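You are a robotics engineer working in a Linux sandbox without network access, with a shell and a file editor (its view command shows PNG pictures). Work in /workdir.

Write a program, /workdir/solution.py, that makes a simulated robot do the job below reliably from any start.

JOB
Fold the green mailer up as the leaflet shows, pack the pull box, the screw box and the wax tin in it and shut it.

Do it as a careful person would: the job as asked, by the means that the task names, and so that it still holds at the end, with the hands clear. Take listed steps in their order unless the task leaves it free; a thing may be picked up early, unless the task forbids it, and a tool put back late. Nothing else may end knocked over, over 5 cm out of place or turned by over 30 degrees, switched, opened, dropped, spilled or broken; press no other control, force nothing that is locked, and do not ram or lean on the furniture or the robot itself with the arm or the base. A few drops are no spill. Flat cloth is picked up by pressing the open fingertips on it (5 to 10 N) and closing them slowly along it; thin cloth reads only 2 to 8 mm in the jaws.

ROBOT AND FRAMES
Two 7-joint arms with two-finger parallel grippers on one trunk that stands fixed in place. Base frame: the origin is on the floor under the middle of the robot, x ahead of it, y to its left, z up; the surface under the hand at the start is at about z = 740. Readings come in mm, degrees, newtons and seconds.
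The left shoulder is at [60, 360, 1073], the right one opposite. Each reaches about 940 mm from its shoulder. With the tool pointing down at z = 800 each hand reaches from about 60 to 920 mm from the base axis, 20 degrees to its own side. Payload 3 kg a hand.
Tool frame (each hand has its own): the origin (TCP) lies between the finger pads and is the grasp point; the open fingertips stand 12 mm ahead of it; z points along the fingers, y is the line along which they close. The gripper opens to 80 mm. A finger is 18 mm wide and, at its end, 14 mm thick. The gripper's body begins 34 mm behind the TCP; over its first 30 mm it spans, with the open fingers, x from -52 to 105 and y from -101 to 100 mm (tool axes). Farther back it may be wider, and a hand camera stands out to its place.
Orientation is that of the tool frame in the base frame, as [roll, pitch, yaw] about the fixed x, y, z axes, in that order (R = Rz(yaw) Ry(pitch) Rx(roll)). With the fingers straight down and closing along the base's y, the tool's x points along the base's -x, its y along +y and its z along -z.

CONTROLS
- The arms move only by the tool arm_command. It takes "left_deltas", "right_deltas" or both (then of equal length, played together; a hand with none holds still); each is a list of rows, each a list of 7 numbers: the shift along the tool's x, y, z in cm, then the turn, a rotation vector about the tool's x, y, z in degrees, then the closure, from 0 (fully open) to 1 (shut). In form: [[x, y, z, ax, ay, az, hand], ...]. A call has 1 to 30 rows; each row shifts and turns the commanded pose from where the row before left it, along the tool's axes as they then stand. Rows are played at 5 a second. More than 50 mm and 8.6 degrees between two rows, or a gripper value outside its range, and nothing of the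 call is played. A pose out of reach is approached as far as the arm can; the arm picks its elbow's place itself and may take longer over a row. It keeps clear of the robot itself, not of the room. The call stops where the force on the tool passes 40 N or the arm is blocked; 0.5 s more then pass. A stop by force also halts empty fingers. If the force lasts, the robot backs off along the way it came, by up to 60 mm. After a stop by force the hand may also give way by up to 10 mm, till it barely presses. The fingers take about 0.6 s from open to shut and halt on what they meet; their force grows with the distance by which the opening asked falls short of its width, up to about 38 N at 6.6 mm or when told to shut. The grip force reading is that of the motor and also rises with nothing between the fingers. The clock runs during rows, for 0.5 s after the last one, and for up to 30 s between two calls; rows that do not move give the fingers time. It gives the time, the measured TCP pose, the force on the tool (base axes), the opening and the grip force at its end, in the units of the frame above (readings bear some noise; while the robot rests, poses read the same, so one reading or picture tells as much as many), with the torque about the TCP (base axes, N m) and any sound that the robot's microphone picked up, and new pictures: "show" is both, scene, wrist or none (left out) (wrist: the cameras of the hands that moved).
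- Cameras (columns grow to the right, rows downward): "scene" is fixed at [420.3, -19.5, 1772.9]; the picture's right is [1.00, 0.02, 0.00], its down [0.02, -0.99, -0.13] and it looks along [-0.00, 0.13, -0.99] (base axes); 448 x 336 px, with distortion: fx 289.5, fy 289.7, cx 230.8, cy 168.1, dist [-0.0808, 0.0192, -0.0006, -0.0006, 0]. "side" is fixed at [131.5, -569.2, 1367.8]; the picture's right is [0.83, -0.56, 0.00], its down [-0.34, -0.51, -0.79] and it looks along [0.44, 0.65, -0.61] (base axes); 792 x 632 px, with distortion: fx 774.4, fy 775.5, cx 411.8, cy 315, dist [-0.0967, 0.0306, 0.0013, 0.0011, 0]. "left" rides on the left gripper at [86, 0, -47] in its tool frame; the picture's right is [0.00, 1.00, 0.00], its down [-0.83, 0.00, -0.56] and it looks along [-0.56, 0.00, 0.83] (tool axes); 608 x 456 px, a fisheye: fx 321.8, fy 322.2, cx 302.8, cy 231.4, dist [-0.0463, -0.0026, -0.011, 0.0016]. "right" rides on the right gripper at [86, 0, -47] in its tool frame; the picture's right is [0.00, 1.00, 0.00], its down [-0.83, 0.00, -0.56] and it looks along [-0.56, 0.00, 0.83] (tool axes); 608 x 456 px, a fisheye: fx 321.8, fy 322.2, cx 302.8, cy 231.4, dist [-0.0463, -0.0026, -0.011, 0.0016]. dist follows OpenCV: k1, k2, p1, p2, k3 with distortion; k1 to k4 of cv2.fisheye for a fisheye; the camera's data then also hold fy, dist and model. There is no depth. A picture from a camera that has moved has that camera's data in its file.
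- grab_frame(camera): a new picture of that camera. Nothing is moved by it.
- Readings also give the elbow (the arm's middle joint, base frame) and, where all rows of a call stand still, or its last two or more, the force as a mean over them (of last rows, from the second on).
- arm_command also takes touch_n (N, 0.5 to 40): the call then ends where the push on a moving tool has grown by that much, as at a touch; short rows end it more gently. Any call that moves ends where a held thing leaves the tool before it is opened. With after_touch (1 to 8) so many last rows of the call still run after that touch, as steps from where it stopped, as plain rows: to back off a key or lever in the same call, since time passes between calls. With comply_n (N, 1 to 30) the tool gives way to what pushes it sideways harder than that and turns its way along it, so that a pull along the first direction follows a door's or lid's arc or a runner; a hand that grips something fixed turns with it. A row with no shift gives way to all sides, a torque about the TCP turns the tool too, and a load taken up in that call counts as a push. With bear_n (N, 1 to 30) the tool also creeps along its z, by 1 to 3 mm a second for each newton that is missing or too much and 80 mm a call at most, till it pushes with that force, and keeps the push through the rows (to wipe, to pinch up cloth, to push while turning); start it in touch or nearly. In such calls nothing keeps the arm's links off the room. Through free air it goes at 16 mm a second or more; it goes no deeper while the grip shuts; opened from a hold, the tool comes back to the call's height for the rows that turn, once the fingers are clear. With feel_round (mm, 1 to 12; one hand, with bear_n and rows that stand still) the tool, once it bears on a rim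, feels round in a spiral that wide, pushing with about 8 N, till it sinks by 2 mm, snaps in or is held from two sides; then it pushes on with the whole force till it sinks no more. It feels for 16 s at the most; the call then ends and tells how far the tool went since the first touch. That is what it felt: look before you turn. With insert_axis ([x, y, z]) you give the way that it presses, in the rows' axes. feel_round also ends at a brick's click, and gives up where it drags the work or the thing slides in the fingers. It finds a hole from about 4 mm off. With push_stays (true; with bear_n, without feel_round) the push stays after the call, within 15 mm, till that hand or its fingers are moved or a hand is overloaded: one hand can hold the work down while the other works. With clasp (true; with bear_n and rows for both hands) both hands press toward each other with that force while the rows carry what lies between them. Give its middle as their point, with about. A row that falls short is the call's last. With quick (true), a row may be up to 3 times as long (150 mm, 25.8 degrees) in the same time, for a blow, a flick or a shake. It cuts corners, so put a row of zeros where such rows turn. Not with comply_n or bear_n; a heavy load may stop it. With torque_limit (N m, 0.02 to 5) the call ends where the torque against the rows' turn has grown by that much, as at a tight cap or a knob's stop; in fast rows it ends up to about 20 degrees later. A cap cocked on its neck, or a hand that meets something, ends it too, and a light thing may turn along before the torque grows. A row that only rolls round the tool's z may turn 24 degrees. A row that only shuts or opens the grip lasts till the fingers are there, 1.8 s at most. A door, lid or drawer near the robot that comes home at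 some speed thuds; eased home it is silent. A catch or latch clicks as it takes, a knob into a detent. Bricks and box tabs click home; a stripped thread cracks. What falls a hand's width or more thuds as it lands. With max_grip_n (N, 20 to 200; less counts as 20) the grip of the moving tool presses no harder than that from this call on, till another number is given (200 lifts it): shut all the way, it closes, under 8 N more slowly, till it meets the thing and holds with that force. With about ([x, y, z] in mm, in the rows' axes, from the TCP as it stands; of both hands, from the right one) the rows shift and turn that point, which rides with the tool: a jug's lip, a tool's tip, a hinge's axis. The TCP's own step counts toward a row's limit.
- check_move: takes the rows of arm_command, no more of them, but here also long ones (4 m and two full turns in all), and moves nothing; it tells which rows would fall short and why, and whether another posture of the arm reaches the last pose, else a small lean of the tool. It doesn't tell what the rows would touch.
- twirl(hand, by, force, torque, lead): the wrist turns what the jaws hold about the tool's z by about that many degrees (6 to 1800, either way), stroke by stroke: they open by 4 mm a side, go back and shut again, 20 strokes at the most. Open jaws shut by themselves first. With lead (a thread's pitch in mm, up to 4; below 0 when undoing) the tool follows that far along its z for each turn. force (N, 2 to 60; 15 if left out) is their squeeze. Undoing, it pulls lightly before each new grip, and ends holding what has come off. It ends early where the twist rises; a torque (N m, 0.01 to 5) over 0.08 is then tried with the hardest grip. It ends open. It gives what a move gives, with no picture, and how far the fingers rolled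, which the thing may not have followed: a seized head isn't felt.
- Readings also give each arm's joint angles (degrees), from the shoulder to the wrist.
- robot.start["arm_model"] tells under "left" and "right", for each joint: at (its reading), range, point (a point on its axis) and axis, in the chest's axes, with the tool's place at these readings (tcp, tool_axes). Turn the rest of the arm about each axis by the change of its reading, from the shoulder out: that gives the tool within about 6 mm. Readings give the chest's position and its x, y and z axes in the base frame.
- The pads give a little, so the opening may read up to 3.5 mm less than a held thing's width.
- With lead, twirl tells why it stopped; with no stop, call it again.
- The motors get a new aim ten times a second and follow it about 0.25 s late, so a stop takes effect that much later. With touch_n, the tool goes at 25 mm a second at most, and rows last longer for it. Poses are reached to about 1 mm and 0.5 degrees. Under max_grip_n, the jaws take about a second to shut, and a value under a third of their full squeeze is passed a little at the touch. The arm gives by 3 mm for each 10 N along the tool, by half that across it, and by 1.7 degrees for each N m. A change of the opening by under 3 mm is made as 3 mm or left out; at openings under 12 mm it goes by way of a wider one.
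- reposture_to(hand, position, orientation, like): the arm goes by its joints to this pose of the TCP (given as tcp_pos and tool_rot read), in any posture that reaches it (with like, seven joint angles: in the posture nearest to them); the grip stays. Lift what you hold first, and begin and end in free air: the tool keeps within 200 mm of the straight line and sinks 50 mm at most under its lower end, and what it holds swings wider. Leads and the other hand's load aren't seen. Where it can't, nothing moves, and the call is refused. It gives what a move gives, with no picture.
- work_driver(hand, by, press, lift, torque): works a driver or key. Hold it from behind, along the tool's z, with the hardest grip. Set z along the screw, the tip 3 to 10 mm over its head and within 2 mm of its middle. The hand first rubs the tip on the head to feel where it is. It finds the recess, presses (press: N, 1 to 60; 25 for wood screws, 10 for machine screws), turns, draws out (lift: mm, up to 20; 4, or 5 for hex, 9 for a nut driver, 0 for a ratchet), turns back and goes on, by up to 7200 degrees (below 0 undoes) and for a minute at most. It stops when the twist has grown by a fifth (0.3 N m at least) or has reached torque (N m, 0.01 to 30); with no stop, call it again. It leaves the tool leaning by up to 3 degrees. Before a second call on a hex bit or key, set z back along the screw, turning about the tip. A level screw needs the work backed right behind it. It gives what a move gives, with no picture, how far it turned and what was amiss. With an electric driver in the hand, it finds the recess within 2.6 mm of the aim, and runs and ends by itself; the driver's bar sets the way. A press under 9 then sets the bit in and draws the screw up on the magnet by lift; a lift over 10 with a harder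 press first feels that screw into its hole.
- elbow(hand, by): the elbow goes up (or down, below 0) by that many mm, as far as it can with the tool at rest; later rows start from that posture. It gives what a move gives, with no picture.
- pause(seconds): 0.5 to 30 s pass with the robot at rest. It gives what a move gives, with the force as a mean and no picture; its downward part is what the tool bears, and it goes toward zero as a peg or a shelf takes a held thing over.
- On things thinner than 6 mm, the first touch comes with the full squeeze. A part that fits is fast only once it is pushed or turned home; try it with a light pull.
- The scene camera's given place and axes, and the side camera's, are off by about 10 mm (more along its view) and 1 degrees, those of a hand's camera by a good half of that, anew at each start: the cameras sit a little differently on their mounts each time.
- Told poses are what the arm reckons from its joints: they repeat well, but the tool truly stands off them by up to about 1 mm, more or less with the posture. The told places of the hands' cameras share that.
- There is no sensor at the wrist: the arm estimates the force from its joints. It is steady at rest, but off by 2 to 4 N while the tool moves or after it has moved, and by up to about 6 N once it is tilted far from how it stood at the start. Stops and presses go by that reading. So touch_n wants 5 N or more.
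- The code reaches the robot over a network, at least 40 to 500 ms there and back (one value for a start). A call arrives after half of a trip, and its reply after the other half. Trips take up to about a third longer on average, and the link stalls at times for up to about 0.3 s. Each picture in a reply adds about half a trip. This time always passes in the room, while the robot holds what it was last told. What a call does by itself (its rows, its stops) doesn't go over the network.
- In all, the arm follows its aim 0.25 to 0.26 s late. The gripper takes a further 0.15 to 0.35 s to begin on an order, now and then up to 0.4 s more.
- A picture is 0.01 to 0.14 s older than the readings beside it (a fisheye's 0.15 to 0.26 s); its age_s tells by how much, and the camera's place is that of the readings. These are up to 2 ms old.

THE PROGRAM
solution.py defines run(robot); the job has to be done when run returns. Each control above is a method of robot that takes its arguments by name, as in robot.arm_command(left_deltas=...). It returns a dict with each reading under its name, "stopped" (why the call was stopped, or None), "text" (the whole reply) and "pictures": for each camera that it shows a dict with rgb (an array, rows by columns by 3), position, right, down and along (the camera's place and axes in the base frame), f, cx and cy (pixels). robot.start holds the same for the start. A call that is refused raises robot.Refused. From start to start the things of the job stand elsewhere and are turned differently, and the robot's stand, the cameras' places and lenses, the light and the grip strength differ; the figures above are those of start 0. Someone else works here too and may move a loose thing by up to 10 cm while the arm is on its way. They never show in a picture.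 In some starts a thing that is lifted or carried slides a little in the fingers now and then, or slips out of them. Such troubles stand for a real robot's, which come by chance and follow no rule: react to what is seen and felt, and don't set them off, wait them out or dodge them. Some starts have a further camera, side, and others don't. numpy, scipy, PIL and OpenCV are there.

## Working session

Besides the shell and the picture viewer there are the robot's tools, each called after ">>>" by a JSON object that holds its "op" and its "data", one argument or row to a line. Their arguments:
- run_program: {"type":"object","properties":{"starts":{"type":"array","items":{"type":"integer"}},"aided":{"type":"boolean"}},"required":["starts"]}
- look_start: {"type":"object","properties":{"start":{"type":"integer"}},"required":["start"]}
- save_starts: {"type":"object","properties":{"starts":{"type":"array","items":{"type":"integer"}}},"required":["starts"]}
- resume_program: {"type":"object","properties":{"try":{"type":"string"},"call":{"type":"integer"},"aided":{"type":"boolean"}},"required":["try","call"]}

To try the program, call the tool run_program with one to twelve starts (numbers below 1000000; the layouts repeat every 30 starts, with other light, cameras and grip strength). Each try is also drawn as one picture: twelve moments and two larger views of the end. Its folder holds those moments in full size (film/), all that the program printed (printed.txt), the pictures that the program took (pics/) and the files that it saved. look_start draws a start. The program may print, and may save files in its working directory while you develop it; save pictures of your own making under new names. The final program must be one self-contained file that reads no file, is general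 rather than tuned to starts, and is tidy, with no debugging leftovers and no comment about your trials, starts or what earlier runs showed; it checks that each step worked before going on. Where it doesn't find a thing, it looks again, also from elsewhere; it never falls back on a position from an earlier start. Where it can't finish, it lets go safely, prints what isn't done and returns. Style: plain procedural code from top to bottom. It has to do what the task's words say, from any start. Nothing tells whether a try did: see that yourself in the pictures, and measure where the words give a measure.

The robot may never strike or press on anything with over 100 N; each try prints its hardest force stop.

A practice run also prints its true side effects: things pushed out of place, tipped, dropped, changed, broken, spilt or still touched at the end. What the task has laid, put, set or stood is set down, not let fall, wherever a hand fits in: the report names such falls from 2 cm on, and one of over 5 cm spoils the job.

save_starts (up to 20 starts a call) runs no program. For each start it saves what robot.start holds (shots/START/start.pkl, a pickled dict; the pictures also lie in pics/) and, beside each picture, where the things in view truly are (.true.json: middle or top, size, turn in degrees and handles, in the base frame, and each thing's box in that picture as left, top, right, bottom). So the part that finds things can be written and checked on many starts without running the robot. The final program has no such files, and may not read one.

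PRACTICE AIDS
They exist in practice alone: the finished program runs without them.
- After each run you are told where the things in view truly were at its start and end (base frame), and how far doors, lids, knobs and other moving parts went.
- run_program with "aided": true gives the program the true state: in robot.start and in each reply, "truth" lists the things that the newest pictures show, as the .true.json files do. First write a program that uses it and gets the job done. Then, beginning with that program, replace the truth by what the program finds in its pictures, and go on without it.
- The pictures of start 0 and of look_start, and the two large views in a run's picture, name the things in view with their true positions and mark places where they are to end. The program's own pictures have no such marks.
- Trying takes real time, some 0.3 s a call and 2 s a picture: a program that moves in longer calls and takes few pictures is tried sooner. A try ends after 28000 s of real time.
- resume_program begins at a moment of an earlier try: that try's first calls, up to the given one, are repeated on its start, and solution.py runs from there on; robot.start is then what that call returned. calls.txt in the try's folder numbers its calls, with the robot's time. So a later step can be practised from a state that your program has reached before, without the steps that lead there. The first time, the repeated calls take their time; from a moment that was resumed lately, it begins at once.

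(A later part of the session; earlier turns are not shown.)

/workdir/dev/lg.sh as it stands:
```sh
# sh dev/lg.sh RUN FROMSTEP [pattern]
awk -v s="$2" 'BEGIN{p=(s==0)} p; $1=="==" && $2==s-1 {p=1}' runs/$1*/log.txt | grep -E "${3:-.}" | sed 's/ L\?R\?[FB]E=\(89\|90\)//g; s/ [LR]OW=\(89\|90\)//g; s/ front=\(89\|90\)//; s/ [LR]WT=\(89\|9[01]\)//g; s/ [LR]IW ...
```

>>> {"op": "run_program", "data": {
  "starts": [3,26,15,22,14,5],
  "aided": true
}}

```text
start 3: the program ran to its end; ended at 1232 s after 606 calls; force stops 0; side effects: none; picture: runs/061_start3/film.png
truly, at the start (base frame, mm): green mailer middle [380.0, 25.0, 741.0], turned -63.0 degrees; pull box middle [516.0, 303.0, 753.0], turned 109.0 degrees; green mailer inside top [384.0, 27.0, 743.0], turned -63.0 degrees; screw box middle [409.0, -283.0, 748.0], turned -119.0 degrees; wax tin middle [553.0, -294.0, 749.0], turned -89.0 degrees; green mailer right inner wall middle [464.0, -144.0, 741.0], turned to 0.0 degrees (shut 90.0, open 0.0); green mailer right wall top middle [450.0, -115.0, 741.0], turned to 0.0 degrees (shut 90.0, open 0.0); green mailer right outer wall middle [435.0, -85.0, 741.0], turned to -0.0 degrees (shut 90.0, open 0.0); green mailer left lid wing middle [487.0, 194.0, 741.0], turned to 0.0 degrees (shut 90.0, open 0.0); green mailer right back ear middle [507.0, -40.0, 741.0], turned to 0.0 degrees (shut 90.0, open 0.0); green mailer lid middle [533.0, 101.0, 741.0], turned to -0.0 degrees (shut 90.0, open 0.0); green mailer tuck flap middle [605.0, 137.0, 741.0], turned to -0.0 degrees (shut 90.0, open 0.0); green mailer left back ear middle [405.0, 165.0, 741.0], turned to 0.0 degrees (shut 90.0, open 0.0); green mailer right front ear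 middle [356.0, -116.0, 741.0], turned to -0.0 degrees (shut 90.0, open 0.0); green mailer back wall middle [457.0, 63.0, 741.0], turned to -0.0 degrees (shut 90.0, open 0.0); green mailer right lid wing middle [580.0, 9.0, 741.0], turned to 0.0 degrees (shut 90.0, open 0.0)
truly, at the end (base frame, mm): green mailer middle [475.0, -5.0, 741.0], turned -90.0 degrees; pull box middle [505.0, -6.0, 756.0], turned 90.0 degrees; green mailer inside top [479.0, -5.0, 743.0], turned -90.0 degrees; screw box middle [463.0, 23.0, 751.0], turned -90.0 degrees; wax tin middle [456.0, -36.0, 752.0], turned -118.0 degrees; green mailer right wall top middle [476.0, -95.0, 800.0], turned to 92.7 degrees (shut 90.0, open 0.0); green mailer left wall top middle [474.0, 85.0, 800.0], turned to 93.5 degrees (shut 90.0, open 0.0); green mailer right outer wall middle [476.0, -98.0, 771.0], turned to 89.5 degrees (shut 90.0, open 0.0); green mailer left outer wall middle [474.0, 89.0, 771.0], turned to 89.5 degrees (shut 90.0, open 0.0); green mailer right lid wing middle [476.0, -87.0, 776.0], turned to 89.0 degrees (shut 90.0, open 0.0); green mailer right inner wall middle [476.0, -91.0, 771.0], turned to 86.6 degrees (shut 90.0, open 0.0); green mailer right back ear middle [507.0, -95.0, 769.0], turned to 89.5 degrees (shut 90.0, open 0.0); green mailer right front ear middle [444.0, -95.0, 770.0], turned to 89.5 degrees (shut 90.0, open 0.0); green mailer left back ear middle [505.0, 86.0, 769.0], turned to 89.5 degrees (shut 90.0, open 0.0); green mailer left lid wing middle [475.0, 78.0, 777.0], turned to 89.0 degrees (shut 90.0, open 0.0); green mailer left inner wall middle [474.0, 82.0, 771.0], turned to 85.8 degrees (shut 90.0, open 0.0)
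truly, parts that move: green mailer right inner wall turns from 90 (shut) to 0 (open) degrees: 0 at the start, -0.1 to 103.9 on the way, 86.6 at the end; green mailer right wall top turns from 90 (shut) to 0 (open) degrees: 0 at the start, -0.1 to 98.2 on the way, 92.7 at the end; green mailer right outer wall turns from 90 (shut) to 0 (open) degrees: -0 at the start, -1.9 to 90.4 on the way, 89.5 at the end; green mailer left lid wing turns from 90 (shut) to 0 (open) degrees: 0 at the start, 0 to 147.5 on the way, 89 at the end; green mailer right back ear turns from 90 (shut) to 0 (open) degrees: 0 at the start, -0.4 to 147.5 on the way, 89.5 at the end; green mailer lid turns from 90 (shut) to 0 (open) degrees: -0 at the start, -107.9 to 91.3 on the way, 91.3 at the end; green mailer tuck flap turns from 90 (shut) to 0 (open) degrees: -0 at the start, -0 to 109.1 on the way, 88.2 at the end; green mailer left back ear turns from 90 (shut) to 0 (open) degrees: 0 at the start, 0 to 136.5 on the way, 89.5 at the end
Could not clear the space round it: the pull box does not keep its place
ok

start 26: the program ran to its end; ended at 1136 s after 497 calls; force stops 0; side effects: none; picture: runs/061_start26/film.png
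truly, at the start (base frame, mm): green mailer middle [382.0, -146.0, 741.0], turned -125.0 degrees; pull box middle [461.0, 260.0, 753.0], turned -4.0 degrees; green mailer inside top [386.0, -148.0, 743.0], turned -125.0 degrees; screw box middle [406.0, -407.0, 748.0], turned -91.0 degrees; wax tin middle [522.0, -408.0, 749.0], turned -72.0 degrees; green mailer right lid wing middle [462.0, -329.0, 741.0], turned to 0.0 degrees (shut 90.0, open 0.0); green mailer right back ear middle [385.0, -288.0, 741.0], turned to 0.0 degrees (shut 90.0, open 0.0); green mailer tuck flap middle [588.0, -291.0, 741.0], turned to -0.0 degrees (shut 90.0, open 0.0); green mailer left front ear middle [380.0, -3.0, 741.0], turned to -0.0 degrees (shut 90.0, open 0.0); green mailer left wall top middle [472.0, -18.0, 741.0], turned to 0.0 degrees (shut 90.0, open 0.0); green mailer left inner wall middle [491.0, 8.0, 741.0], turned to 0.0 degrees (shut 90.0, open 0.0); green mailer left outer wall middle [453.0, -45.0, 741.0], turned to -0.0 degrees (shut 90.0, open 0.0); green mailer lid middle [522.0, -244.0, 741.0], turned to -0.0 degrees (shut 90.0, open 0.0); green mailer right inner wall middle [274.0, -299.0, 741.0], turned to 0.0 degrees (shut 90.0, open 0.0); green mailer right wall top middle [292.0, -273.0, 741.0], turned to 0.0 degrees (shut 90.0, open 0.0); green mailer front wall middle [312.0, -96.0, 741.0], turned to 0.0 degrees (shut 90.0, open 0.0)
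truly, at the end (base frame, mm): green mailer middle [465.0, -1.0, 741.0], turned -90.0 degrees; pull box middle [495.0, -3.0, 756.0], turned -90.0 degrees; green mailer inside top [469.0, -1.0, 743.0], turned -90.0 degrees; screw box middle [451.0, 26.0, 751.0], turned -91.0 degrees; wax tin middle [444.0, -31.0, 752.0], turned -103.0 degrees; green mailer right wall top middle [465.0, -91.0, 800.0], turned to 92.8 degrees (shut 90.0, open 0.0); green mailer left wall top middle [465.0, 89.0, 800.0], turned to 90.5 degrees (shut 90.0, open 0.0); green mailer right outer wall middle [465.0, -95.0, 771.0], turned to 89.5 degrees (shut 90.0, open 0.0); green mailer left outer wall middle [465.0, 92.0, 771.0], turned to 89.5 degrees (shut 90.0, open 0.0); green mailer right lid wing middle [466.0, -84.0, 777.0], turned to 89.0 degrees (shut 90.0, open 0.0); green mailer right inner wall middle [465.0, -88.0, 771.0], turned to 86.5 degrees (shut 90.0, open 0.0); green mailer right front ear middle [433.0, -91.0, 770.0], turned to 89.5 degrees (shut 90.0, open 0.0); green mailer right back ear middle [496.0, -91.0, 769.0], turned to 89.5 degrees (shut 90.0, open 0.0); green mailer left lid wing middle [465.0, 81.0, 777.0], turned to 89.0 degrees (shut 90.0, open 0.0); green mailer left inner wall middle [465.0, 85.0, 771.0], turned to 88.8 degrees (shut 90.0, open 0.0); green mailer left front ear middle [433.0, 89.0, 770.0], turned to 89.5 degrees (shut 90.0, open 0.0)
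truly, parts that move: green mailer right lid wing turns from 90 (shut) to 0 (open) degrees: 0 at the start, 0 to 148 on the way, 89 at the end; green mailer right back ear turns from 90 (shut) to 0 (open) degrees: 0 at the start, -0.8 to 147.8 on the way, 89.5 at the end; green mailer tuck flap turns from 90 (shut) to 0 (open) degrees: -0 at the start, -0 to 109.1 on the way, 88.4 at the end; green mailer left front ear turns from 90 (shut) to 0 (open) degrees: -0 at the start, -45.5 to 145.7 on the way, 89.5 at the end; green mailer left wall top turns from 90 (shut) to 0 (open) degrees: 0 at the start, 0 to 98.9 on the way, 90.5 at the end; green mailer left inner wall turns from 90 (shut) to 0 (open) degrees: 0 at the start, 0 to 111.9 on the way, 88.8 at the end; green mailer left outer wall turns from 90 (shut) to 0 (open) degrees: -0 at the start, -1 to 90.5 on the way, 89.5 at the end; green mailer lid turns from 90 (shut) to 0 (open) degrees: -0 at the start, -107.8 to 91.1 on the way, 91.1 at the end
ok

start 15: the program ran to its end; ended at 1127 s after 477 calls; force stops 0; side effects: none; picture: runs/061_start15/film.png
truly, at the start (base frame, mm): green mailer middle [433.0, 64.0, 741.0], turned 179.0 degrees; pull box middle [490.0, 308.0, 753.0], turned -169.0 degrees; green mailer inside top [433.0, 60.0, 743.0], turned 179.0 degrees; screw box middle [407.0, -323.0, 748.0], turned -111.0 degrees; wax tin middle [493.0, -275.0, 749.0], turned -98.0 degrees; green mailer left lid wing middle [532.0, -110.0, 741.0], turned to 0.0 degrees (shut 90.0, open 0.0); green mailer tuck flap middle [427.0, -187.0, 741.0], turned to -0.0 degrees (shut 90.0, open 0.0); green mailer left front ear middle [549.0, 146.0, 741.0], turned to -0.0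 degrees (shut 90.0, open 0.0); green mailer lid middle [429.0, -107.0, 741.0], turned to -0.0 degrees (shut 90.0, open 0.0); green mailer left back ear middle [546.0, -23.0, 741.0], turned to 0.0 degrees (shut 90.0, open 0.0); green mailer front wall middle [435.0, 150.0, 741.0], turned to 0.0 degrees (shut 90.0, open 0.0); green mailer left outer wall middle [556.0, 61.0, 741.0], turned to -0.0 degrees (shut 90.0, open 0.0); green mailer left wall top middle [588.0, 60.0, 741.0], turned to 0.0 degrees (shut 90.0, open 0.0); green mailer left inner wall middle [621.0, 60.0, 741.0], turned to 0.0 degrees (shut 90.0, open 0.0); green mailer back wall middle [431.0, -22.0, 741.0], turned to -0.0 degrees (shut 90.0, open 0.0); green mailer right front ear middle [320.0, 151.0, 741.0], turned to -0.0 degrees (shut 90.0, open 0.0)
truly, at the end (base frame, mm): green mailer middle [472.0, -3.0, 741.0], turned -87.0 degrees; pull box middle [502.0, -3.0, 756.0], turned 93.0 degrees; green mailer inside top [476.0, -3.0, 743.0], turned -87.0 degrees; screw box middle [459.0, 23.0, 751.0], turned -87.0 degrees; wax tin middle [455.0, -36.0, 752.0], turned -126.0 degrees; green mailer right wall top middle [477.0, -93.0, 800.0], turned to 92.6 degrees (shut 90.0, open 0.0); green mailer left wall top middle [467.0, 87.0, 800.0], turned to 92.0 degrees (shut 90.0, open 0.0); green mailer right outer wall middle [477.0, -96.0, 771.0], turned to 89.5 degrees (shut 90.0, open 0.0); green mailer left outer wall middle [467.0, 91.0, 771.0], turned to 89.5 degrees (shut 90.0, open 0.0); green mailer right front ear middle [445.0, -94.0, 770.0], turned to 89.5 degrees (shut 90.0, open 0.0); green mailer right lid wing middle [477.0, -85.0, 776.0], turned to 89.0 degrees (shut 90.0,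 open 0.0); green mailer right inner wall middle [477.0, -89.0, 771.0], turned to 86.7 degrees (shut 90.0, open 0.0); green mailer left back ear middle [498.0, 89.0, 769.0], turned to 89.5 degrees (shut 90.0, open 0.0); green mailer right back ear middle [508.0, -91.0, 769.0], turned to 89.5 degrees (shut 90.0, open 0.0); green mailer left lid wing middle [468.0, 80.0, 777.0], turned to 89.0 degrees (shut 90.0, open 0.0); green mailer left inner wall middle [467.0, 83.0, 771.0], turned to 87.3 degrees (shut 90.0, open 0.0)
truly, parts that move: green mailer left lid wing turns from 90 (shut) to 0 (open) degrees: 0 at the start, 0 to 147.9 on the way, 89 at the end; green mailer tuck flap turns from 90 (shut) to 0 (open) degrees: -0 at the start, -0 to 109 on the way, 88.2 at the end; green mailer left front ear turns from 90 (shut) to 0 (open) degrees: -0 at the start, -44.5 to 145.9 on the way, 89.5 at the end; green mailer lid turns from 90 (shut) to 0 (open) degrees: -0 at the start, -108.2 to 91.4 on the way, 91.4 at the end; green mailer left back ear turns from 90 (shut) to 0 (open) degrees: 0 at the start, 0 to 135.6 on the way, 89.5 at the end; green mailer front wall turns from 90 (shut) to 0 (open) degrees: 0 at the start, -8.9 to 150.8 on the way, 89.3 at the end; green mailer left outer wall turns from 90 (shut) to 0 (open) degrees: -0 at the start, -0 to 90.5 on the way, 89.5 at the end; green mailer left wall top turns from 90 (shut) to 0 (open) degrees: 0 at the start, -0.8 to 98.4 on the way, 92 at the end
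ok

start 22: the program ran to its end; ended at 228 s after 129 calls; force stops 0; side effects: none; picture: runs/061_start22/film.png
truly, at the start (base frame, mm): green mailer middle [372.0, -127.0, 741.0], turned -82.0 degrees; pull box middle [573.0, 185.0, 753.0], turned 116.0 degrees; green mailer inside top [376.0, -127.0, 743.0], turned -82.0 degrees; screw box middle [465.0, -359.0, 748.0], turned -121.0 degrees; wax tin middle [590.0, -409.0, 749.0], turned -86.0 degrees; green mailer right inner wall middle [397.0, -314.0, 741.0], turned to 0.0 degrees (shut 90.0, open 0.0); mailer leaflet middle [864.0, -18.0, 873.0], turned -108.0 degrees; green mailer right wall top middle [393.0, -282.0, 741.0], turned to 0.0 degrees (shut 90.0, open 0.0); green mailer tuck flap middle [621.0, -95.0, 741.0], turned to -0.0 degrees (shut 90.0, open 0.0); green mailer right outer wall middle [388.0, -249.0, 741.0], turned to -0.0 degrees (shut 90.0, open 0.0); green mailer left lid wing middle [529.0, -2.0, 741.0], turned to 0.0 degrees (shut 90.0, open 0.0); green mailer right back ear middle [471.0, -230.0, 741.0], turned to 0.0 degrees (shut 90.0, open 0.0); green mailer lid middle [541.0, -105.0, 741.0], turned to -0.0 degrees (shut 90.0, open 0.0); green mailer right front ear middle [303.0, -252.0, 741.0], turned to -0.0 degrees (shut 90.0, open 0.0); green mailer right lid wing middle [556.0, -208.0, 741.0], turned to 0.0 degrees (shut 90.0, open 0.0); green mailer left back ear middle [441.0, -3.0, 741.0], turned to 0.0 degrees (shut 90.0, open 0.0)
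truly, at the end (base frame, mm): green mailer middle [372.0, -127.0, 741.0], turned -82.0 degrees; pull box middle [581.0, 440.0, 753.0], turned 179.0 degrees; green mailer inside top [376.0, -127.0, 743.0], turned -82.0 degrees; screw box middle [460.0, -441.0, 748.0], turned -90.0 degrees; wax tin middle [598.0, -440.0, 749.0], turned -86.0 degrees; green mailer right back ear middle [471.0, -230.0, 741.0], turned to 0.0 degrees (shut 90.0, open 0.0); green mailer right inner wall middle [397.0, -314.0, 741.0], turned to 0.0 degrees (shut 90.0, open 0.0); green mailer right lid wing middle [556.0, -208.0, 741.0], turned to 0.0 degrees (shut 90.0, open 0.0); green mailer right wall top middle [393.0, -282.0, 741.0], turned to 0.0 degrees (shut 90.0, open 0.0); green mailer right outer wall middle [388.0, -249.0, 741.0], turned to -0.0 degrees (shut 90.0, open 0.0); green mailer back wall middle [458.0, -116.0, 741.0], turned to -0.0 degrees (shut 90.0, open 0.0); green mailer lid middle [541.0, -105.0, 741.0], turned to -0.0 degrees (shut 90.0, open 0.0); green mailer right front ear middle [303.0, -252.0, 741.0], turned to -0.0 degrees (shut 90.0, open 0.0); green mailer tuck flap middle [621.0, -95.0, 741.0], turned to -0.0 degrees (shut 90.0, open 0.0); green mailer front wall middle [287.0, -139.0, 741.0], turned to 0.0 degrees (shut 90.0, open 0.0); green mailer left inner wall middle [348.0, 59.0, 741.0], turned to 0.0 degrees (shut 90.0, open 0.0)
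truly, parts that move: green mailer right inner wall turns from 90 (shut) to 0 (open) degrees: 0 at the start, 0 to 0 on the way, 0 at the end; green mailer right wall top turns from 90 (shut) to 0 (open) degrees: 0 at the start, 0 to 0 on the way, 0 at the end; green mailer tuck flap turns from 90 (shut) to 0 (open) degrees: -0 at the start, -0 to -0 on the way, -0 at the end; green mailer right outer wall turns from 90 (shut) to 0 (open) degrees: -0 at the start, -0 to -0 on the way, -0 at the end; green mailer left lid wing turns from 90 (shut) to 0 (open) degrees: 0 at the start, 0 to 0 on the way, 0 at the end; green mailer right back ear turns from 90 (shut) to 0 (open) degrees: 0 at the start, 0 to 0 on the way, 0 at the end; green mailer lid turns from 90 (shut) to 0 (open) degrees: -0 at the start, -0 to -0 on the way, -0 at the end; green mailer right front ear turns from 90 (shut) to 0 (open) degrees: -0 at the start, -0 to -0 on the way, -0 at the end
Could not lay it square: out of reach
Could not lay it square: out of reach
Could not lay it square: out of reach

start 14: the program ran to its end; ended at 778 s after 331 calls; force stops 0; side effects: mailer left inner is still touched; picture: runs/061_start14/film.png
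truly, at the start (base frame, mm): green mailer middle [614.0, -21.0, 741.0], turned -53.0 degrees; pull box middle [714.0, 364.0, 753.0], turned -85.0 degrees; green mailer inside top [617.0, -19.0, 743.0], turned -53.0 degrees; screw box middle [625.0, -254.0, 748.0], turned -103.0 degrees; wax tin middle [741.0, -304.0, 749.0], turned -94.0 degrees; green mailer right front ear middle [615.0, -164.0, 741.0], turned to -0.0 degrees (shut 90.0, open 0.0); green mailer right inner wall middle [727.0, -171.0, 741.0], turned to 0.0 degrees (shut 90.0, open 0.0); green mailer right wall top middle [708.0, -146.0, 741.0], turned to 0.0 degrees (shut 90.0, open 0.0); green mailer right outer wall middle [688.0, -119.0, 741.0], turned to -0.0 degrees (shut 90.0, open 0.0); green mailer left inner wall middle [500.0, 129.0, 741.0], turned to 0.0 degrees (shut 90.0, open 0.0); green mailer left wall top middle [520.0, 103.0, 741.0], turned to 0.0 degrees (shut 90.0, open 0.0); green mailer left back ear middle [612.0, 121.0, 741.0], turned to 0.0 degrees (shut 90.0, open 0.0); green mailer left outer wall middle [540.0, 77.0, 741.0], turned to -0.0 degrees (shut 90.0, open 0.0); green mailer front wall middle [545.0, -73.0, 741.0], turned to 0.0 degrees (shut 90.0, open 0.0); green mailer left lid wing middle [688.0, 165.0, 741.0], turned to 0.0 degrees (shut 90.0, open 0.0); green mailer right back ear middle [751.0, -62.0, 741.0], turned to 0.0 degrees (shut 90.0, open 0.0)
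truly, at the end (base frame, mm): green mailer middle [189.0, 210.0, 121.0], turned 32.0 degrees; pull box middle [680.0, 441.0, 753.0], turned 0.0 degrees; green mailer inside top [192.0, 207.0, 122.0], turned 32.0 degrees; screw box middle [562.0, -440.0, 748.0], turned -90.0 degrees; wax tin middle [681.0, -439.0, 749.0], turned -86.0 degrees
truly, parts that move: green mailer right front ear turns from 90 (shut) to 0 (open) degrees: -0 at the start, -43.8 to -0 on the way, -22.7 at the end; green mailer right inner wall turns from 90 (shut) to 0 (open) degrees: 0 at the start, 0 to 0.3 on the way, 0.3 at the end; green mailer right wall top turns from 90 (shut) to 0 (open) degrees: 0 at the start, 0 to 0.5 on the way, 0.5 at the end; green mailer right outer wall turns from 90 (shut) to 0 (open) degrees: -0 at the start, -1.9 to 1.7 on the way, 0.2 at the end; green mailer left inner wall turns from 90 (shut) to 0 (open) degrees: 0 at the start, -13.8 to 125 on the way, 107.9 at the end; green mailer left wall top turns from 90 (shut) to 0 (open) degrees: 0 at the start, -4.8 to 60.4 on the way, 47.3 at the end; green mailer left back ear turns from 90 (shut) to 0 (open) degrees: 0 at the start, 0 to 142.7 on the way, 89.3 at the end; green mailer left outer wall turns from 90 (shut) to 0 (open) degrees: -0 at the start, -5.4 to 90.5 on the way, 88.8 at the end
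Could not clear the space round it: stopped in row 6 (right hand): the held thing left the tool; the commanded pose is now the measured one
Could not fold the left side: the tabs of the left side wall did not click home
Could not fold the left side: the tabs of the left side wall did not click home
Could not fold the left side: the mailer does not look as it should

start 5: the program ran to its end; ended at 843 s after 331 calls; force stops 0; side effects: mailer left side is still touched; mailer left roll is still touched; picture: runs/061_start5/film.png
truly, at the start (base frame, mm): green mailer middle [530.0, 63.0, 741.0], turned -91.0 degrees; pull box middle [690.0, 393.0, 753.0], turned 155.0 degrees; green mailer inside top [534.0, 63.0, 743.0], turned -91.0 degrees; screw box middle [587.0, -278.0, 748.0], turned -101.0 degrees; wax tin middle [677.0, -294.0, 749.0], turned -102.0 degrees; green mailer right inner wall middle [527.0, -125.0, 741.0], turned to 0.0 degrees (shut 90.0, open 0.0); green mailer left back ear middle [617.0, 177.0, 741.0], turned to 0.0 degrees (shut 90.0, open 0.0); green mailer right wall top middle [528.0, -93.0, 741.0], turned to 0.0 degrees (shut 90.0, open 0.0); green mailer left inner wall middle [534.0, 251.0, 741.0], turned to 0.0 degrees (shut 90.0, open 0.0); green mailer left lid wing middle [704.0, 164.0, 741.0], turned to 0.0 degrees (shut 90.0, open 0.0); green mailer left wall top middle [533.0, 219.0, 741.0], turned to 0.0 degrees (shut 90.0, open 0.0); green mailer left outer wall middle [533.0, 186.0, 741.0], turned to -0.0 degrees (shut 90.0, open 0.0); green mailer right back ear middle [613.0, -53.0, 741.0], turned to 0.0 degrees (shut 90.0, open 0.0); green mailer right outer wall middle [528.0, -60.0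, 741.0], turned to -0.0 degrees (shut 90.0, open 0.0); green mailer right lid wing middle [700.0, -43.0, 741.0], turned to 0.0 degrees (shut 90.0, open 0.0); green mailer back wall middle [617.0, 62.0, 741.0], turned to -0.0 degrees (shut 90.0, open 0.0)
truly, at the end (base frame, mm): green mailer middle [244.0, 91.0, 138.0], turned 50.0 degrees; pull box middle [681.0, 440.0, 753.0], turned 180.0 degrees; green mailer inside top [247.0, 89.0, 140.0], turned 50.0 degrees; screw box middle [560.0, -440.0, 748.0], turned -90.0 degrees; wax tin middle [679.0, -440.0, 749.0], turned -102.0 degrees
truly, parts that move: green mailer right inner wall turns from 90 (shut) to 0 (open) degrees: 0 at the start, 0 to 0.5 on the way, 0.5 at the end; green mailer left back ear turns from 90 (shut) to 0 (open) degrees: 0 at the start, -0.1 to 140.5 on the way, 88.9 at the end; green mailer right wall top turns from 90 (shut) to 0 (open) degrees: 0 at the start, 0 to 0.7 on the way, 0.7 at the end; green mailer left inner wall turns from 90 (shut) to 0 (open) degrees: 0 at the start, -13.8 to 123 on the way, 99.1 at the end; green mailer left lid wing turns from 90 (shut) to 0 (open) degrees: 0 at the start, 0 to 60.7 on the way, 25.6 at the end; green mailer left wall top turns from 90 (shut) to 0 (open) degrees: 0 at the start, -5.7 to 61 on the way, 43.8 at the end; green mailer left outer wall turns from 90 (shut) to 0 (open) degrees: -0 at the start, -5 to 90.5 on the way, 86.5 at the end; green mailer right back ear turns from 90 (shut) to 0 (open) degrees: 0 at the start, -0.6 to 0.4 on the way, 0.1 at the end
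Could not clear the space round it: stopped in row 9 (right hand): the held thing left the tool; the commanded pose is now the measured one
Could not fold the left side: the tabs of the left side wall did not click home
Could not fold the left side: the tabs of the left side wall did not click home
Could not fold the left side: the mailer does not look as it should
```

```bash
cd /workdir && sh dev/lg.sh 061_start5 5 | head -64; echo; sh dev/lg.sh 061_start26 5 "raise_side|roll_side|push_back|latch" | head -24; grep -h "work" runs/061*/log.txt
```

```text
  435 take_front_wall:877 r(-66.3,-63.8,96.9) w39.8 F2 (456,-1,741,1,t0) back=71 LFE=-23 RFE=-23
  437 take_front_wall:878 r(-60.4,-63.6,47.2) w39.8 F2 (456,-1,741,1,t0) back=71 LFE=-23 RFE=-23
  438 take_front_wall:879 r(-56.4,-63.8,47.2) w2.6 F3 (456,-1,742,1,t0) back=71 LFE=-23 RFE=-23
  439 take_front_wall:880 r(-56.5,-63.8,47.2) w2.7 F3 (455,-1,742,1,t0) back=71 LFE=-23 RFE=-23
  441 take_front_wall:882 r(-56.3,-63.5,45.0) w2.6 F5 (455,-1,747,1,t8) front=98 back=71 LFE=-23 RFE=-23
  442 look:451 r(-56.2,-63.2,44.8) w2.6 F4 (455,-1,748,1,t9) front=99 back=71 LFE=-23 RFE=-23
  443 look:452 r(-56.2,-63.2,44.8) w2.6 F4 (455,-1,748,1,t9) front=99 back=71 LFE=-23 RFE=-23
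  fit v24 q=0.85 (456.1,-7.5,0.9) back=79 lid=-0 flap=-13 LFE=-21 RFE=-23 | (455,-1,748,1,t9) front=99 back=71 LFE=-23 RFE=-23
  446 fold_ears:905 r(-56.1,-57.5,44.7) w2.6 F4 (455,-1,748,1,t9) front=99 back=71 LFE=-23 RFE=-23
  448 fold_ears:905 r(-56.1,-57.5,44.7) w2.6 F4 (455,-1,748,1,t9) front=99 back=71 LFE=-23 RFE=-23
  450 fold_ears:906 l(-99.2,131.6,43.9) w35.9 F0 r(-56.1,-57.6,44.9) w2.6 F5 (455,-1,747,1,t8) front=98 back=71 LFE=-23 RFE=-23
  456 fold_ears:907 l(-22.6,90.3,43.7) w35.7 F4 r(-55.7,-58.0,46.0) w2.7 F8 (457,-1,745,1,t5) front=95 back=73 LFE=150 RFE=-23
  477 fold_ears:908 l(-22.6,90.3,43.8) w35.9 F2 r(-55.9,-57.6,45.9) w2.7 F6 (456,-1,745,1,t5) front=94 back=73 LFE=150 RFE=-23
  480 fold_ears:909 l(-20.6,187.2,81.5) w35.9 F2 r(-55.6,-57.4,46.2) w2.6 F6 (456,-1,745,1,t5) front=94 LFE=149 RFE=-23
  485 fold_ears:911 l(99.5,144.0,41.2) w0.0 F1 r(-55.6,-57.3,46.3) w2.6 F6 (456,-1,745,1,t4) front=94 LFE=145 RFE=-23
  488 fold_ears:913 l(12.2,107.0,41.9) w0.0 F5 r(-55.3,-58.0,46.3) w2.7 F9 (458,-2,744,0,t3) front=93 back=86 LFE=125 LBE=96 LW=61 RFE=-23
  490 fold_ears:914 l(39.7,180.7,50.6) w0.0 F4 r(-55.6,-57.7,46.2) w2.6 F8 (457,-1,744,1,t3) front=93 LFE=124 LBE=48 LW=28 RFE=-23
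  495 fold_ears:915 l(33.1,174.5,41.0) w36.0 F3 r(-55.8,-57.5,46.1) w2.6 F10 (457,-1,744,1,t3) front=93 LFE=124 LBE=48 LW=28 RFE=-23
  499 fold_ears:916 l(19.4,86.7,41.7) w36.0 F1 r(-55.7,-57.5,46.2) w2.6 F12 (457,-1,744,1,t3) front=93 back=76 LFE=119 LBE=140 LW=28 RFE=-23
  520 fold_ears:917 l(19.5,86.9,41.8) w36.0 F1 r(-55.5,-57.6,46.2) w2.6 F10 (457,-1,743,1,t3) front=92 back=72 LFE=100 LBE=138 LW=28 RFE=-23
  523 fold_ears:918 l(7.4,207.7,105.9) w36.0 F1 r(-55.4,-57.4,46.1) w2.6 F7 (457,-1,743,1,t3) front=92 LFE=88 LBE=65 LW=28 RFE=-23
  525 raise_side:936 l(7.1,207.9,200.4) w36.0 F1 r(-55.5,-57.4,46.1) w2.7 F9 (457,-1,743,1,t3) front=92 back=65 LFE=88 LW=28 RFE=-23
  528 raise_side:936 l(-10.7,220.2,200.2) w36.0 F2 r(-55.5,-57.4,46.1) w2.7 F7 (457,-1,743,1,t3) front=92 back=65 LFE=88 LW=28 RFE=-23
  529 raise_side:936 l(-10.5,219.5,200.2) w0.0 F3 r(-55.5,-57.3,46.1) w2.7 F7 (457,-1,743,1,t3) front=92 back=65 LFE=88 LW=28 RFE=-23
  531 raise_side:937 l(-32.4,234.8,17.9) w0.0 F11 r(-36.7,-57.8,78.8) w4.4 F2 (466,1,768,3,t7) front=93 back=64 LFE=88 LOW=-5 LWT=-6 LIW=-6 RFE=-23
  535 raise_side:938 l(-32.4,196.1,63.3) w0.0 F2 r(-55.9,-57.3,46.8) w2.7 F5 (456,-1,742,1,t1) front=91 back=65 LFE=88 LBE=65 LOW=7 LIW=-14 RFE=-23
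  540 raise_side:940 l(-5.7,132.4,116.2) w0.0 F2 r(-56.2,-57.2,46.4) w2.7 F5 (456,0,744,1,t3) front=92 LFE=88 LBE=65 LW=28 LOW=7 LIW=-14 RFE=-23
  542 roll_side:990 l(-6.0,152.7,99.5) w50.2 F2 r(-56.3,-57.1,46.4) w2.7 F5 (456,0,743,1,t3) front=92 LFE=88 LBE=65 LW=28 LOW=7 LIW=-14 RFE=-23
  547 roll_side:991 l(-5.8,87.1,77.9) w50.2 F1 r(-56.3,-57.1,46.4) w2.7 F5 (456,0,743,1,t3) front=92 back=65 LFE=88 LBE=65 LW=28 LOW=7 LIW=-14 RFE=-23
  549 roll_side:992 l(-5.8,80.8,65.2) w50.2 F0 r(-56.3,-57.1,46.4) w2.7 F5 (456,0,743,1,t3) front=92 back=65 LFE=94 LBE=65 LW=28 LOW=7 LIW=-14 RFE=-23
  550 push_back_wall:947 l(-5.8,80.6,65.3) w50.2 F0 r(-55.9,-57.6,47.0) w2.7 F5 (456,-1,742,1,t0) back=65 LFE=94 LBE=65 LW=28 LOW=7 LIW=-14 RFE=-23
  552 push_back_wall:948 l(-5.9,80.6,65.3) w50.2 F0 r(-55.9,-58.1,46.8) w60.0 F5 (455,-2,742,1,t0) back=65 LFE=92 LBE=65 LW=28 LOW=7 LIW=-14 RFE=-23
  554 push_back_wall:949 l(-5.8,80.6,65.3) w50.2 F0 r(-56.0,-58.3,116.5) w60.0 F1 (455,-2,742,1,t0) back=65 LFE=92 LBE=65 LW=28 LOW=7 LIW=-14 RFE=-23
  556 push_back_wall:950 l(-5.9,80.6,65.3) w50.3 F2 r(91.2,-49.7,202.1) w60.0 F2 (455,-2,742,1,t0) front=88 back=65 LFE=92 LBE=65 LW=28 LOW=7 LIW=-14
  559 push_back_wall:951 l(-5.8,80.7,65.3) w50.3 F1 r(18.4,-49.8,211.7) w60.0 F2 (455,-3,742,2,t0) front=88 back=65 LFE=91 LBE=65 LW=28 LOW=7 LIW=-14
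  563 roll_side:998 l(-5.8,76.8,37.1) w38.2 F1 r(18.2,-49.7,211.8) w60.0 F3 (454,-4,742,2,t0) front=88 back=65 LBE=65 LW=28 LOW=7 LIW=-14
  565 latch_side:965 l(-5.4,79.8,34.5) w30.3 F2 r(18.3,-49.7,211.8) w60.0 F4 (454,-5,742,2,t0) front=88 back=65 LBE=65 LW=28 LOW=7 LIW=-14
  567 latch_side:967 l(-5.7,89.9,32.8) w2.4 F2 r(18.3,-49.7,211.8) w60.0 F4 (454,-5,742,3,t0) front=88 back=65 LFE=93 LBE=65 LW=28 LOW=7 LIW=-14
  573 latch_side:968 l(-5.6,90.8,31.6) w2.6 F1 r(18.1,-49.9,211.8) w60.0 F2 (456,-3,742,4,t1) back=66 LFE=93 LBE=65 LW=28 LOW=6 LIW=-12
  576 latch_side:967 l(-5.7,90.3,32.4) w2.4 F1 r(18.1,-50.0,211.8) w60.0 F2 (455,-3,742,4,t0) back=67 LFE=94 LBE=65 LW=28 LOW=6 LIW=-12
  581 latch_side:968 l(-6.5,91.0,31.1) w2.4 F1 r(18.0,-49.8,211.8) w60.0 F2 (455,-2,743,5,t1) front=91 back=67 LFE=95 LBE=65 LW=28 LOW=6 LIW=-12
  584 latch_side:967 l(-6.0,90.4,32.4) w2.4 F2 r(18.1,-49.8,211.8) w60.0 F2 (455,-2,742,5,t0) back=68 LFE=95 LBE=65 LW=28 LOW=6 LIW=-12
  590 latch_side:968 l(-5.3,90.2,30.9) w2.4 F1 r(18.0,-49.8,211.8) w60.0 F3 (457,-1,743,7,t1) front=92 back=68 LFE=96 LBE=65 LW=28 LOW=6 LIW=-12
  593 latch_side:967 l(-6.0,90.6,31.2) w2.2 F1 r(18.0,-49.9,211.8) w60.0 F2 (454,-1,742,5,t0) back=68 LFE=95 LBE=65 LW=28 LOW=6 LIW=-12
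  599 latch_side:968 l(-5.8,90.6,30.3) w2.2 F1 r(18.0,-49.9,211.8) w60.0 F3 (456,-1,742,7,t1) front=92 back=68 LFE=95 LBE=65 LW=28 LOW=6 LIW=-12
Could not fold the left side: the tabs of the left side wall did not click home ['run:1343', 'fold_side:1014', 'roll_side:1000', 'latch_side:971', 'require:32']
  601 withdraw:224 l(-5.7,90.6,30.4) w14.3 F1 r(18.0,-49.9,211.8) w60.0 F3 (456,-1,741,7,t0) back=68 LBE=65 LW=28 LOW=6 LIW=-12
  603 withdraw:224 l(-6.2,90.7,80.2) w14.3 F2 r(18.0,-49.9,211.8) w60.0 F3 (456,-1,741,7,t0) back=68 LBE=65 LW=28 LOW=6 LIW=-12
  604 withdraw:224 l(-6.1,90.5,80.2) w14.3 F2 r(18.0,-49.8,211.8) w72.1 F3 (456,-1,741,7,t0) back=68 LBE=65 LW=28 LOW=6 LIW=-12
  606 withdraw:224 l(-6.0,90.6,80.2) w14.3 F2 (456,-1,741,7,t0) back=68 LBE=65 LW=28 LOW=6 LIW=-12
  fit v26 q=0.92 (456.4,-1.4,7.1) back=69 lid=-1 flap=0 RFE=-23 | (456,-1,741,7,t0) LBE=65 LW=28 LOW=6 LIW=-12 RFE=-23
  628 take_front_wall:877 r(-67.0,-63.7,97.1) w40.0 F4 (456,-1,741,7,t0) back=68 LW=28 RFE=-23
  630 take_front_wall:878 r(-60.2,-64.0,46.7) w40.0 F4 (456,-1,741,7,t0) back=68 LW=28 RFE=-23
  632 take_front_wall:879 r(-56.5,-63.8,46.9) w2.6 F4 (456,-1,742,7,t0) back=69 LW=28 RFE=-23
  633 take_front_wall:880 r(-56.5,-63.8,46.9) w2.7 F4 (456,-1,742,7,t0) back=69 LW=28 RFE=-23
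  634 take_front_wall:882 r(-56.2,-63.6,46.7) w2.7 F10 (456,-1,742,7,t1) front=92 back=69 LW=28 RFE=-23
  636 look:451 r(-56.1,-63.5,46.6) w2.7 F9 (456,-1,743,7,t2) front=92 back=69 LW=28 RFE=-23
  637 look:452 r(-56.0,-63.5,46.6) w2.7 F9 (456,-1,743,7,t2) front=92 back=69 LW=28 RFE=-23
  fit v27 q=0.98 (457.2,-1.4,7.3) back=71 lid=-1 flap=-2 RFE=-23 | (456,-1,743,7,t2) front=92 back=69 LW=28 RFE=-23
  640 fold_ears:905 r(-57.0,-63.0,46.6) w2.7 F8 (456,-1,743,7,t2) front=92 back=69 LBE=65 RFE=-23
  642 fold_ears:905 r(-56.9,-62.9,46.6) w2.7 F8 (456,-1,743,7,t2) front=92 back=69 LBE=65 RFE=-23
  644 fold_ears:906 l(-98.5,131.5,43.8) w35.5 F1 r(-56.8,-62.8,46.5) w2.7 F9 (456,-1,743,7,t2) front=92 back=69 LOW=6 LIW=-12 RFE=-23
  650 fold_ears:907 l(-22.2,90.2,44.0) w35.5 F2 r(-56.8,-62.7,46.4) w2.6 F8 (457,-1,743,7,t2) front=92 back=69 LFE=147 LBE=65 LW=28 LOW=6 LIW=-12 RFE=-23
  671 fold_ears:908 l(-22.2,90.2,44.0) w35.5 F2 r(-56.9,-62.5,46.2) w2.7 F6 (456,0,744,7,t3) front=94 back=69 LFE=146 LBE=65 LW=28 LOW=6 LIW=-12 RFE=-23

  479 raise_side:936 l(7.1,208.1,200.4) w36.0 F4 r(-54.8,-64.8,45.7) w2.6 F6 (454,0,742,1,t0) back=66 LFE=86 RFE=-24
  482 raise_side:936 l(-10.1,220.9,200.1) w36.0 F2 r(-54.8,-64.8,45.7) w2.6 F6 (454,0,742,1,t0) back=66 LFE=86 RFE=-24
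  483 raise_side:936 l(-10.0,220.8,200.1) w0.0 F2 r(-54.8,-64.8,45.7) w2.6 F6 (454,1,742,1,t0) back=66 LFE=86 RFE=-24
  485 raise_side:937 l(-32.0,234.6,15.9) w0.0 F3 r(-36.4,-65.5,78.1) w2.6 F1 (457,0,759,0,t18) back=67 LFE=86 RFE=-24
  489 raise_side:938 l(-31.6,196.6,63.1) w0.0 F3 r(-55.7,-65.1,46.0) w2.6 F4 (454,0,742,0,t0) back=67 LFE=86 LBE=62 LOW=26 LWT=9 LIW=8 RFE=-24
  493 raise_side:940 l(-5.8,132.4,116.1) w0.0 F5 r(-55.6,-64.9,45.9) w2.6 F5 (454,0,742,0,t0) LFE=88 LBE=82 LOW=74 LWT=6 LIW=6 RFE=-24
  495 roll_side:990 l(-5.6,152.4,100.1) w49.9 F1 r(-55.8,-64.8,45.8) w2.3 F4 (454,0,742,1,t0) LFE=88 LBE=83 LOW=77 LWT=5 LIW=4 RFE=-24
  500 roll_side:991 l(-6.0,87.5,79.0) w49.9 F2 r(-55.8,-64.9,45.7) w2.6 F5 (454,0,741,0,t0) back=67 LBE=97 LWT=46 LIW=13 RFE=-24
  501 roll_side:992 l(-5.7,82.1,66.6) w49.9 F4 r(-55.8,-65.1,45.7) w2.6 F6 (454,0,741,0,t0) back=67 LBE=101 LWT=59 LIW=22 RFE=-24
  502 push_back_wall:947 l(-5.8,81.7,66.5) w49.9 F4 r(-56.0,-65.5,45.7) w2.6 F2 (453,0,742,0,t0) back=67 LBE=101 LWT=59 LIW=22 RFE=-24
  504 push_back_wall:948 l(-6.0,81.3,66.6) w49.9 F3 r(-56.1,-65.6,46.2) w60.0 F1 (454,-1,741,1,t0) back=67 LBE=101 LWT=59 LIW=23 RFE=-24
  506 push_back_wall:949 l(-6.0,81.2,66.5) w49.9 F2 r(-56.0,-65.4,116.4) w60.0 F1 (454,-1,741,1,t0) back=67 LBE=101 LWT=59 LIW=23 RFE=-24
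  509 push_back_wall:950 l(-6.1,81.2,66.4) w49.9 F3 r(121.8,-49.9,202.4) w60.0 F1 (454,-1,741,1,t0) back=67 LBE=100 LWT=59 LIW=24
  512 push_back_wall:951 l(-6.1,81.2,66.1) w49.9 F2 r(17.7,-49.6,212.6) w60.0 F1 (453,-1,741,0,t0) back=91 lid=2 flap=2 LWT=61 LIW=22
  516 roll_side:998 l(-5.5,77.1,37.2) w38.3 F2 r(17.6,-49.7,212.3) w60.0 F1 (453,1,741,0,t0) back=91 lid=2 LWT=99 LIW=41
  518 latch_side:965 l(-5.9,80.4,34.7) w30.2 F3 r(17.7,-49.7,212.3) w60.0 F1 (453,1,742,0,t0) back=91 lid=2 LWT=98 LIW=53
  520 latch_side:967 l(-5.4,89.8,34.2) w9.0 F4 r(17.6,-49.8,212.2) w60.0 F1 (453,0,742,0,t1) front=86 back=91 lid=2 LWT=68 LIW=112
  525 latch_side:968 l(-5.5,90.4,32.7) w9.0 F4 r(17.7,-49.7,212.2) w60.0 F2 (453,0,742,0,t0) front=87 back=91 lid=2 LWT=80 LIW=101
  527 latch_side:972 l(-5.8,90.6,32.6) w32.2 F2 r(17.7,-49.8,212.2) w60.0 F2 (453,1,742,0,t0) front=88 back=91 lid=2 LWT=79 LIW=100
  533 latch_side:973 l(-5.7,79.5,34.0) w32.2 F1 r(17.6,-49.7,212.3) w60.0 F1 (452,1,741,0,t0) front=88 back=91 LWT=93 LIW=86
  535 roll_side:1001 l(-36.0,210.0,159.5) w32.2 F2 r(17.6,-50.1,212.2) w60.0 F2 (451,0,741,0,t0) back=91 LWT=93 LIW=86
  539 roll_side:1003 l(-35.5,209.9,159.5) w32.2 F3 (451,0,741,0,t0) front=88 back=91 LWT=93 LIW=86
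  639 raise_side:936 l(-58.6,63.4,45.7) w2.3 F3 r(7.8,-207.4,200.3) w36.0 F2 (453,0,742,0,t0) back=91 LWT=93 LIW=86 RFE=86
  642 raise_side:936 l(-58.6,63.4,45.7) w2.3 F6 r(-10.3,-220.7,200.3) w36.0 F1 (452,-1,742,0,t0) back=91 LWT=93 LIW=86 RFE=86
{'work': 450, 'flat': 450, 'crease': 420, 'stand': np.int64(925)}
{'work': 450, 'flat': np.int64(440), 'crease': np.int64(410), 'stand': np.int64(735)}
{'work': 450, 'flat': np.int64(440), 'crease': np.int64(410), 'stand': np.int64(735)}
{'work': 450, 'flat': np.int64(430), 'crease': np.int64(400), 'stand': np.int64(725)}
{'work': 450, 'flat': np.int64(425), 'crease': np.int64(395), 'stand': np.int64(720)}
{'work': 450, 'flat': 450, 'crease': 420, 'stand': np.int64(890)}
```

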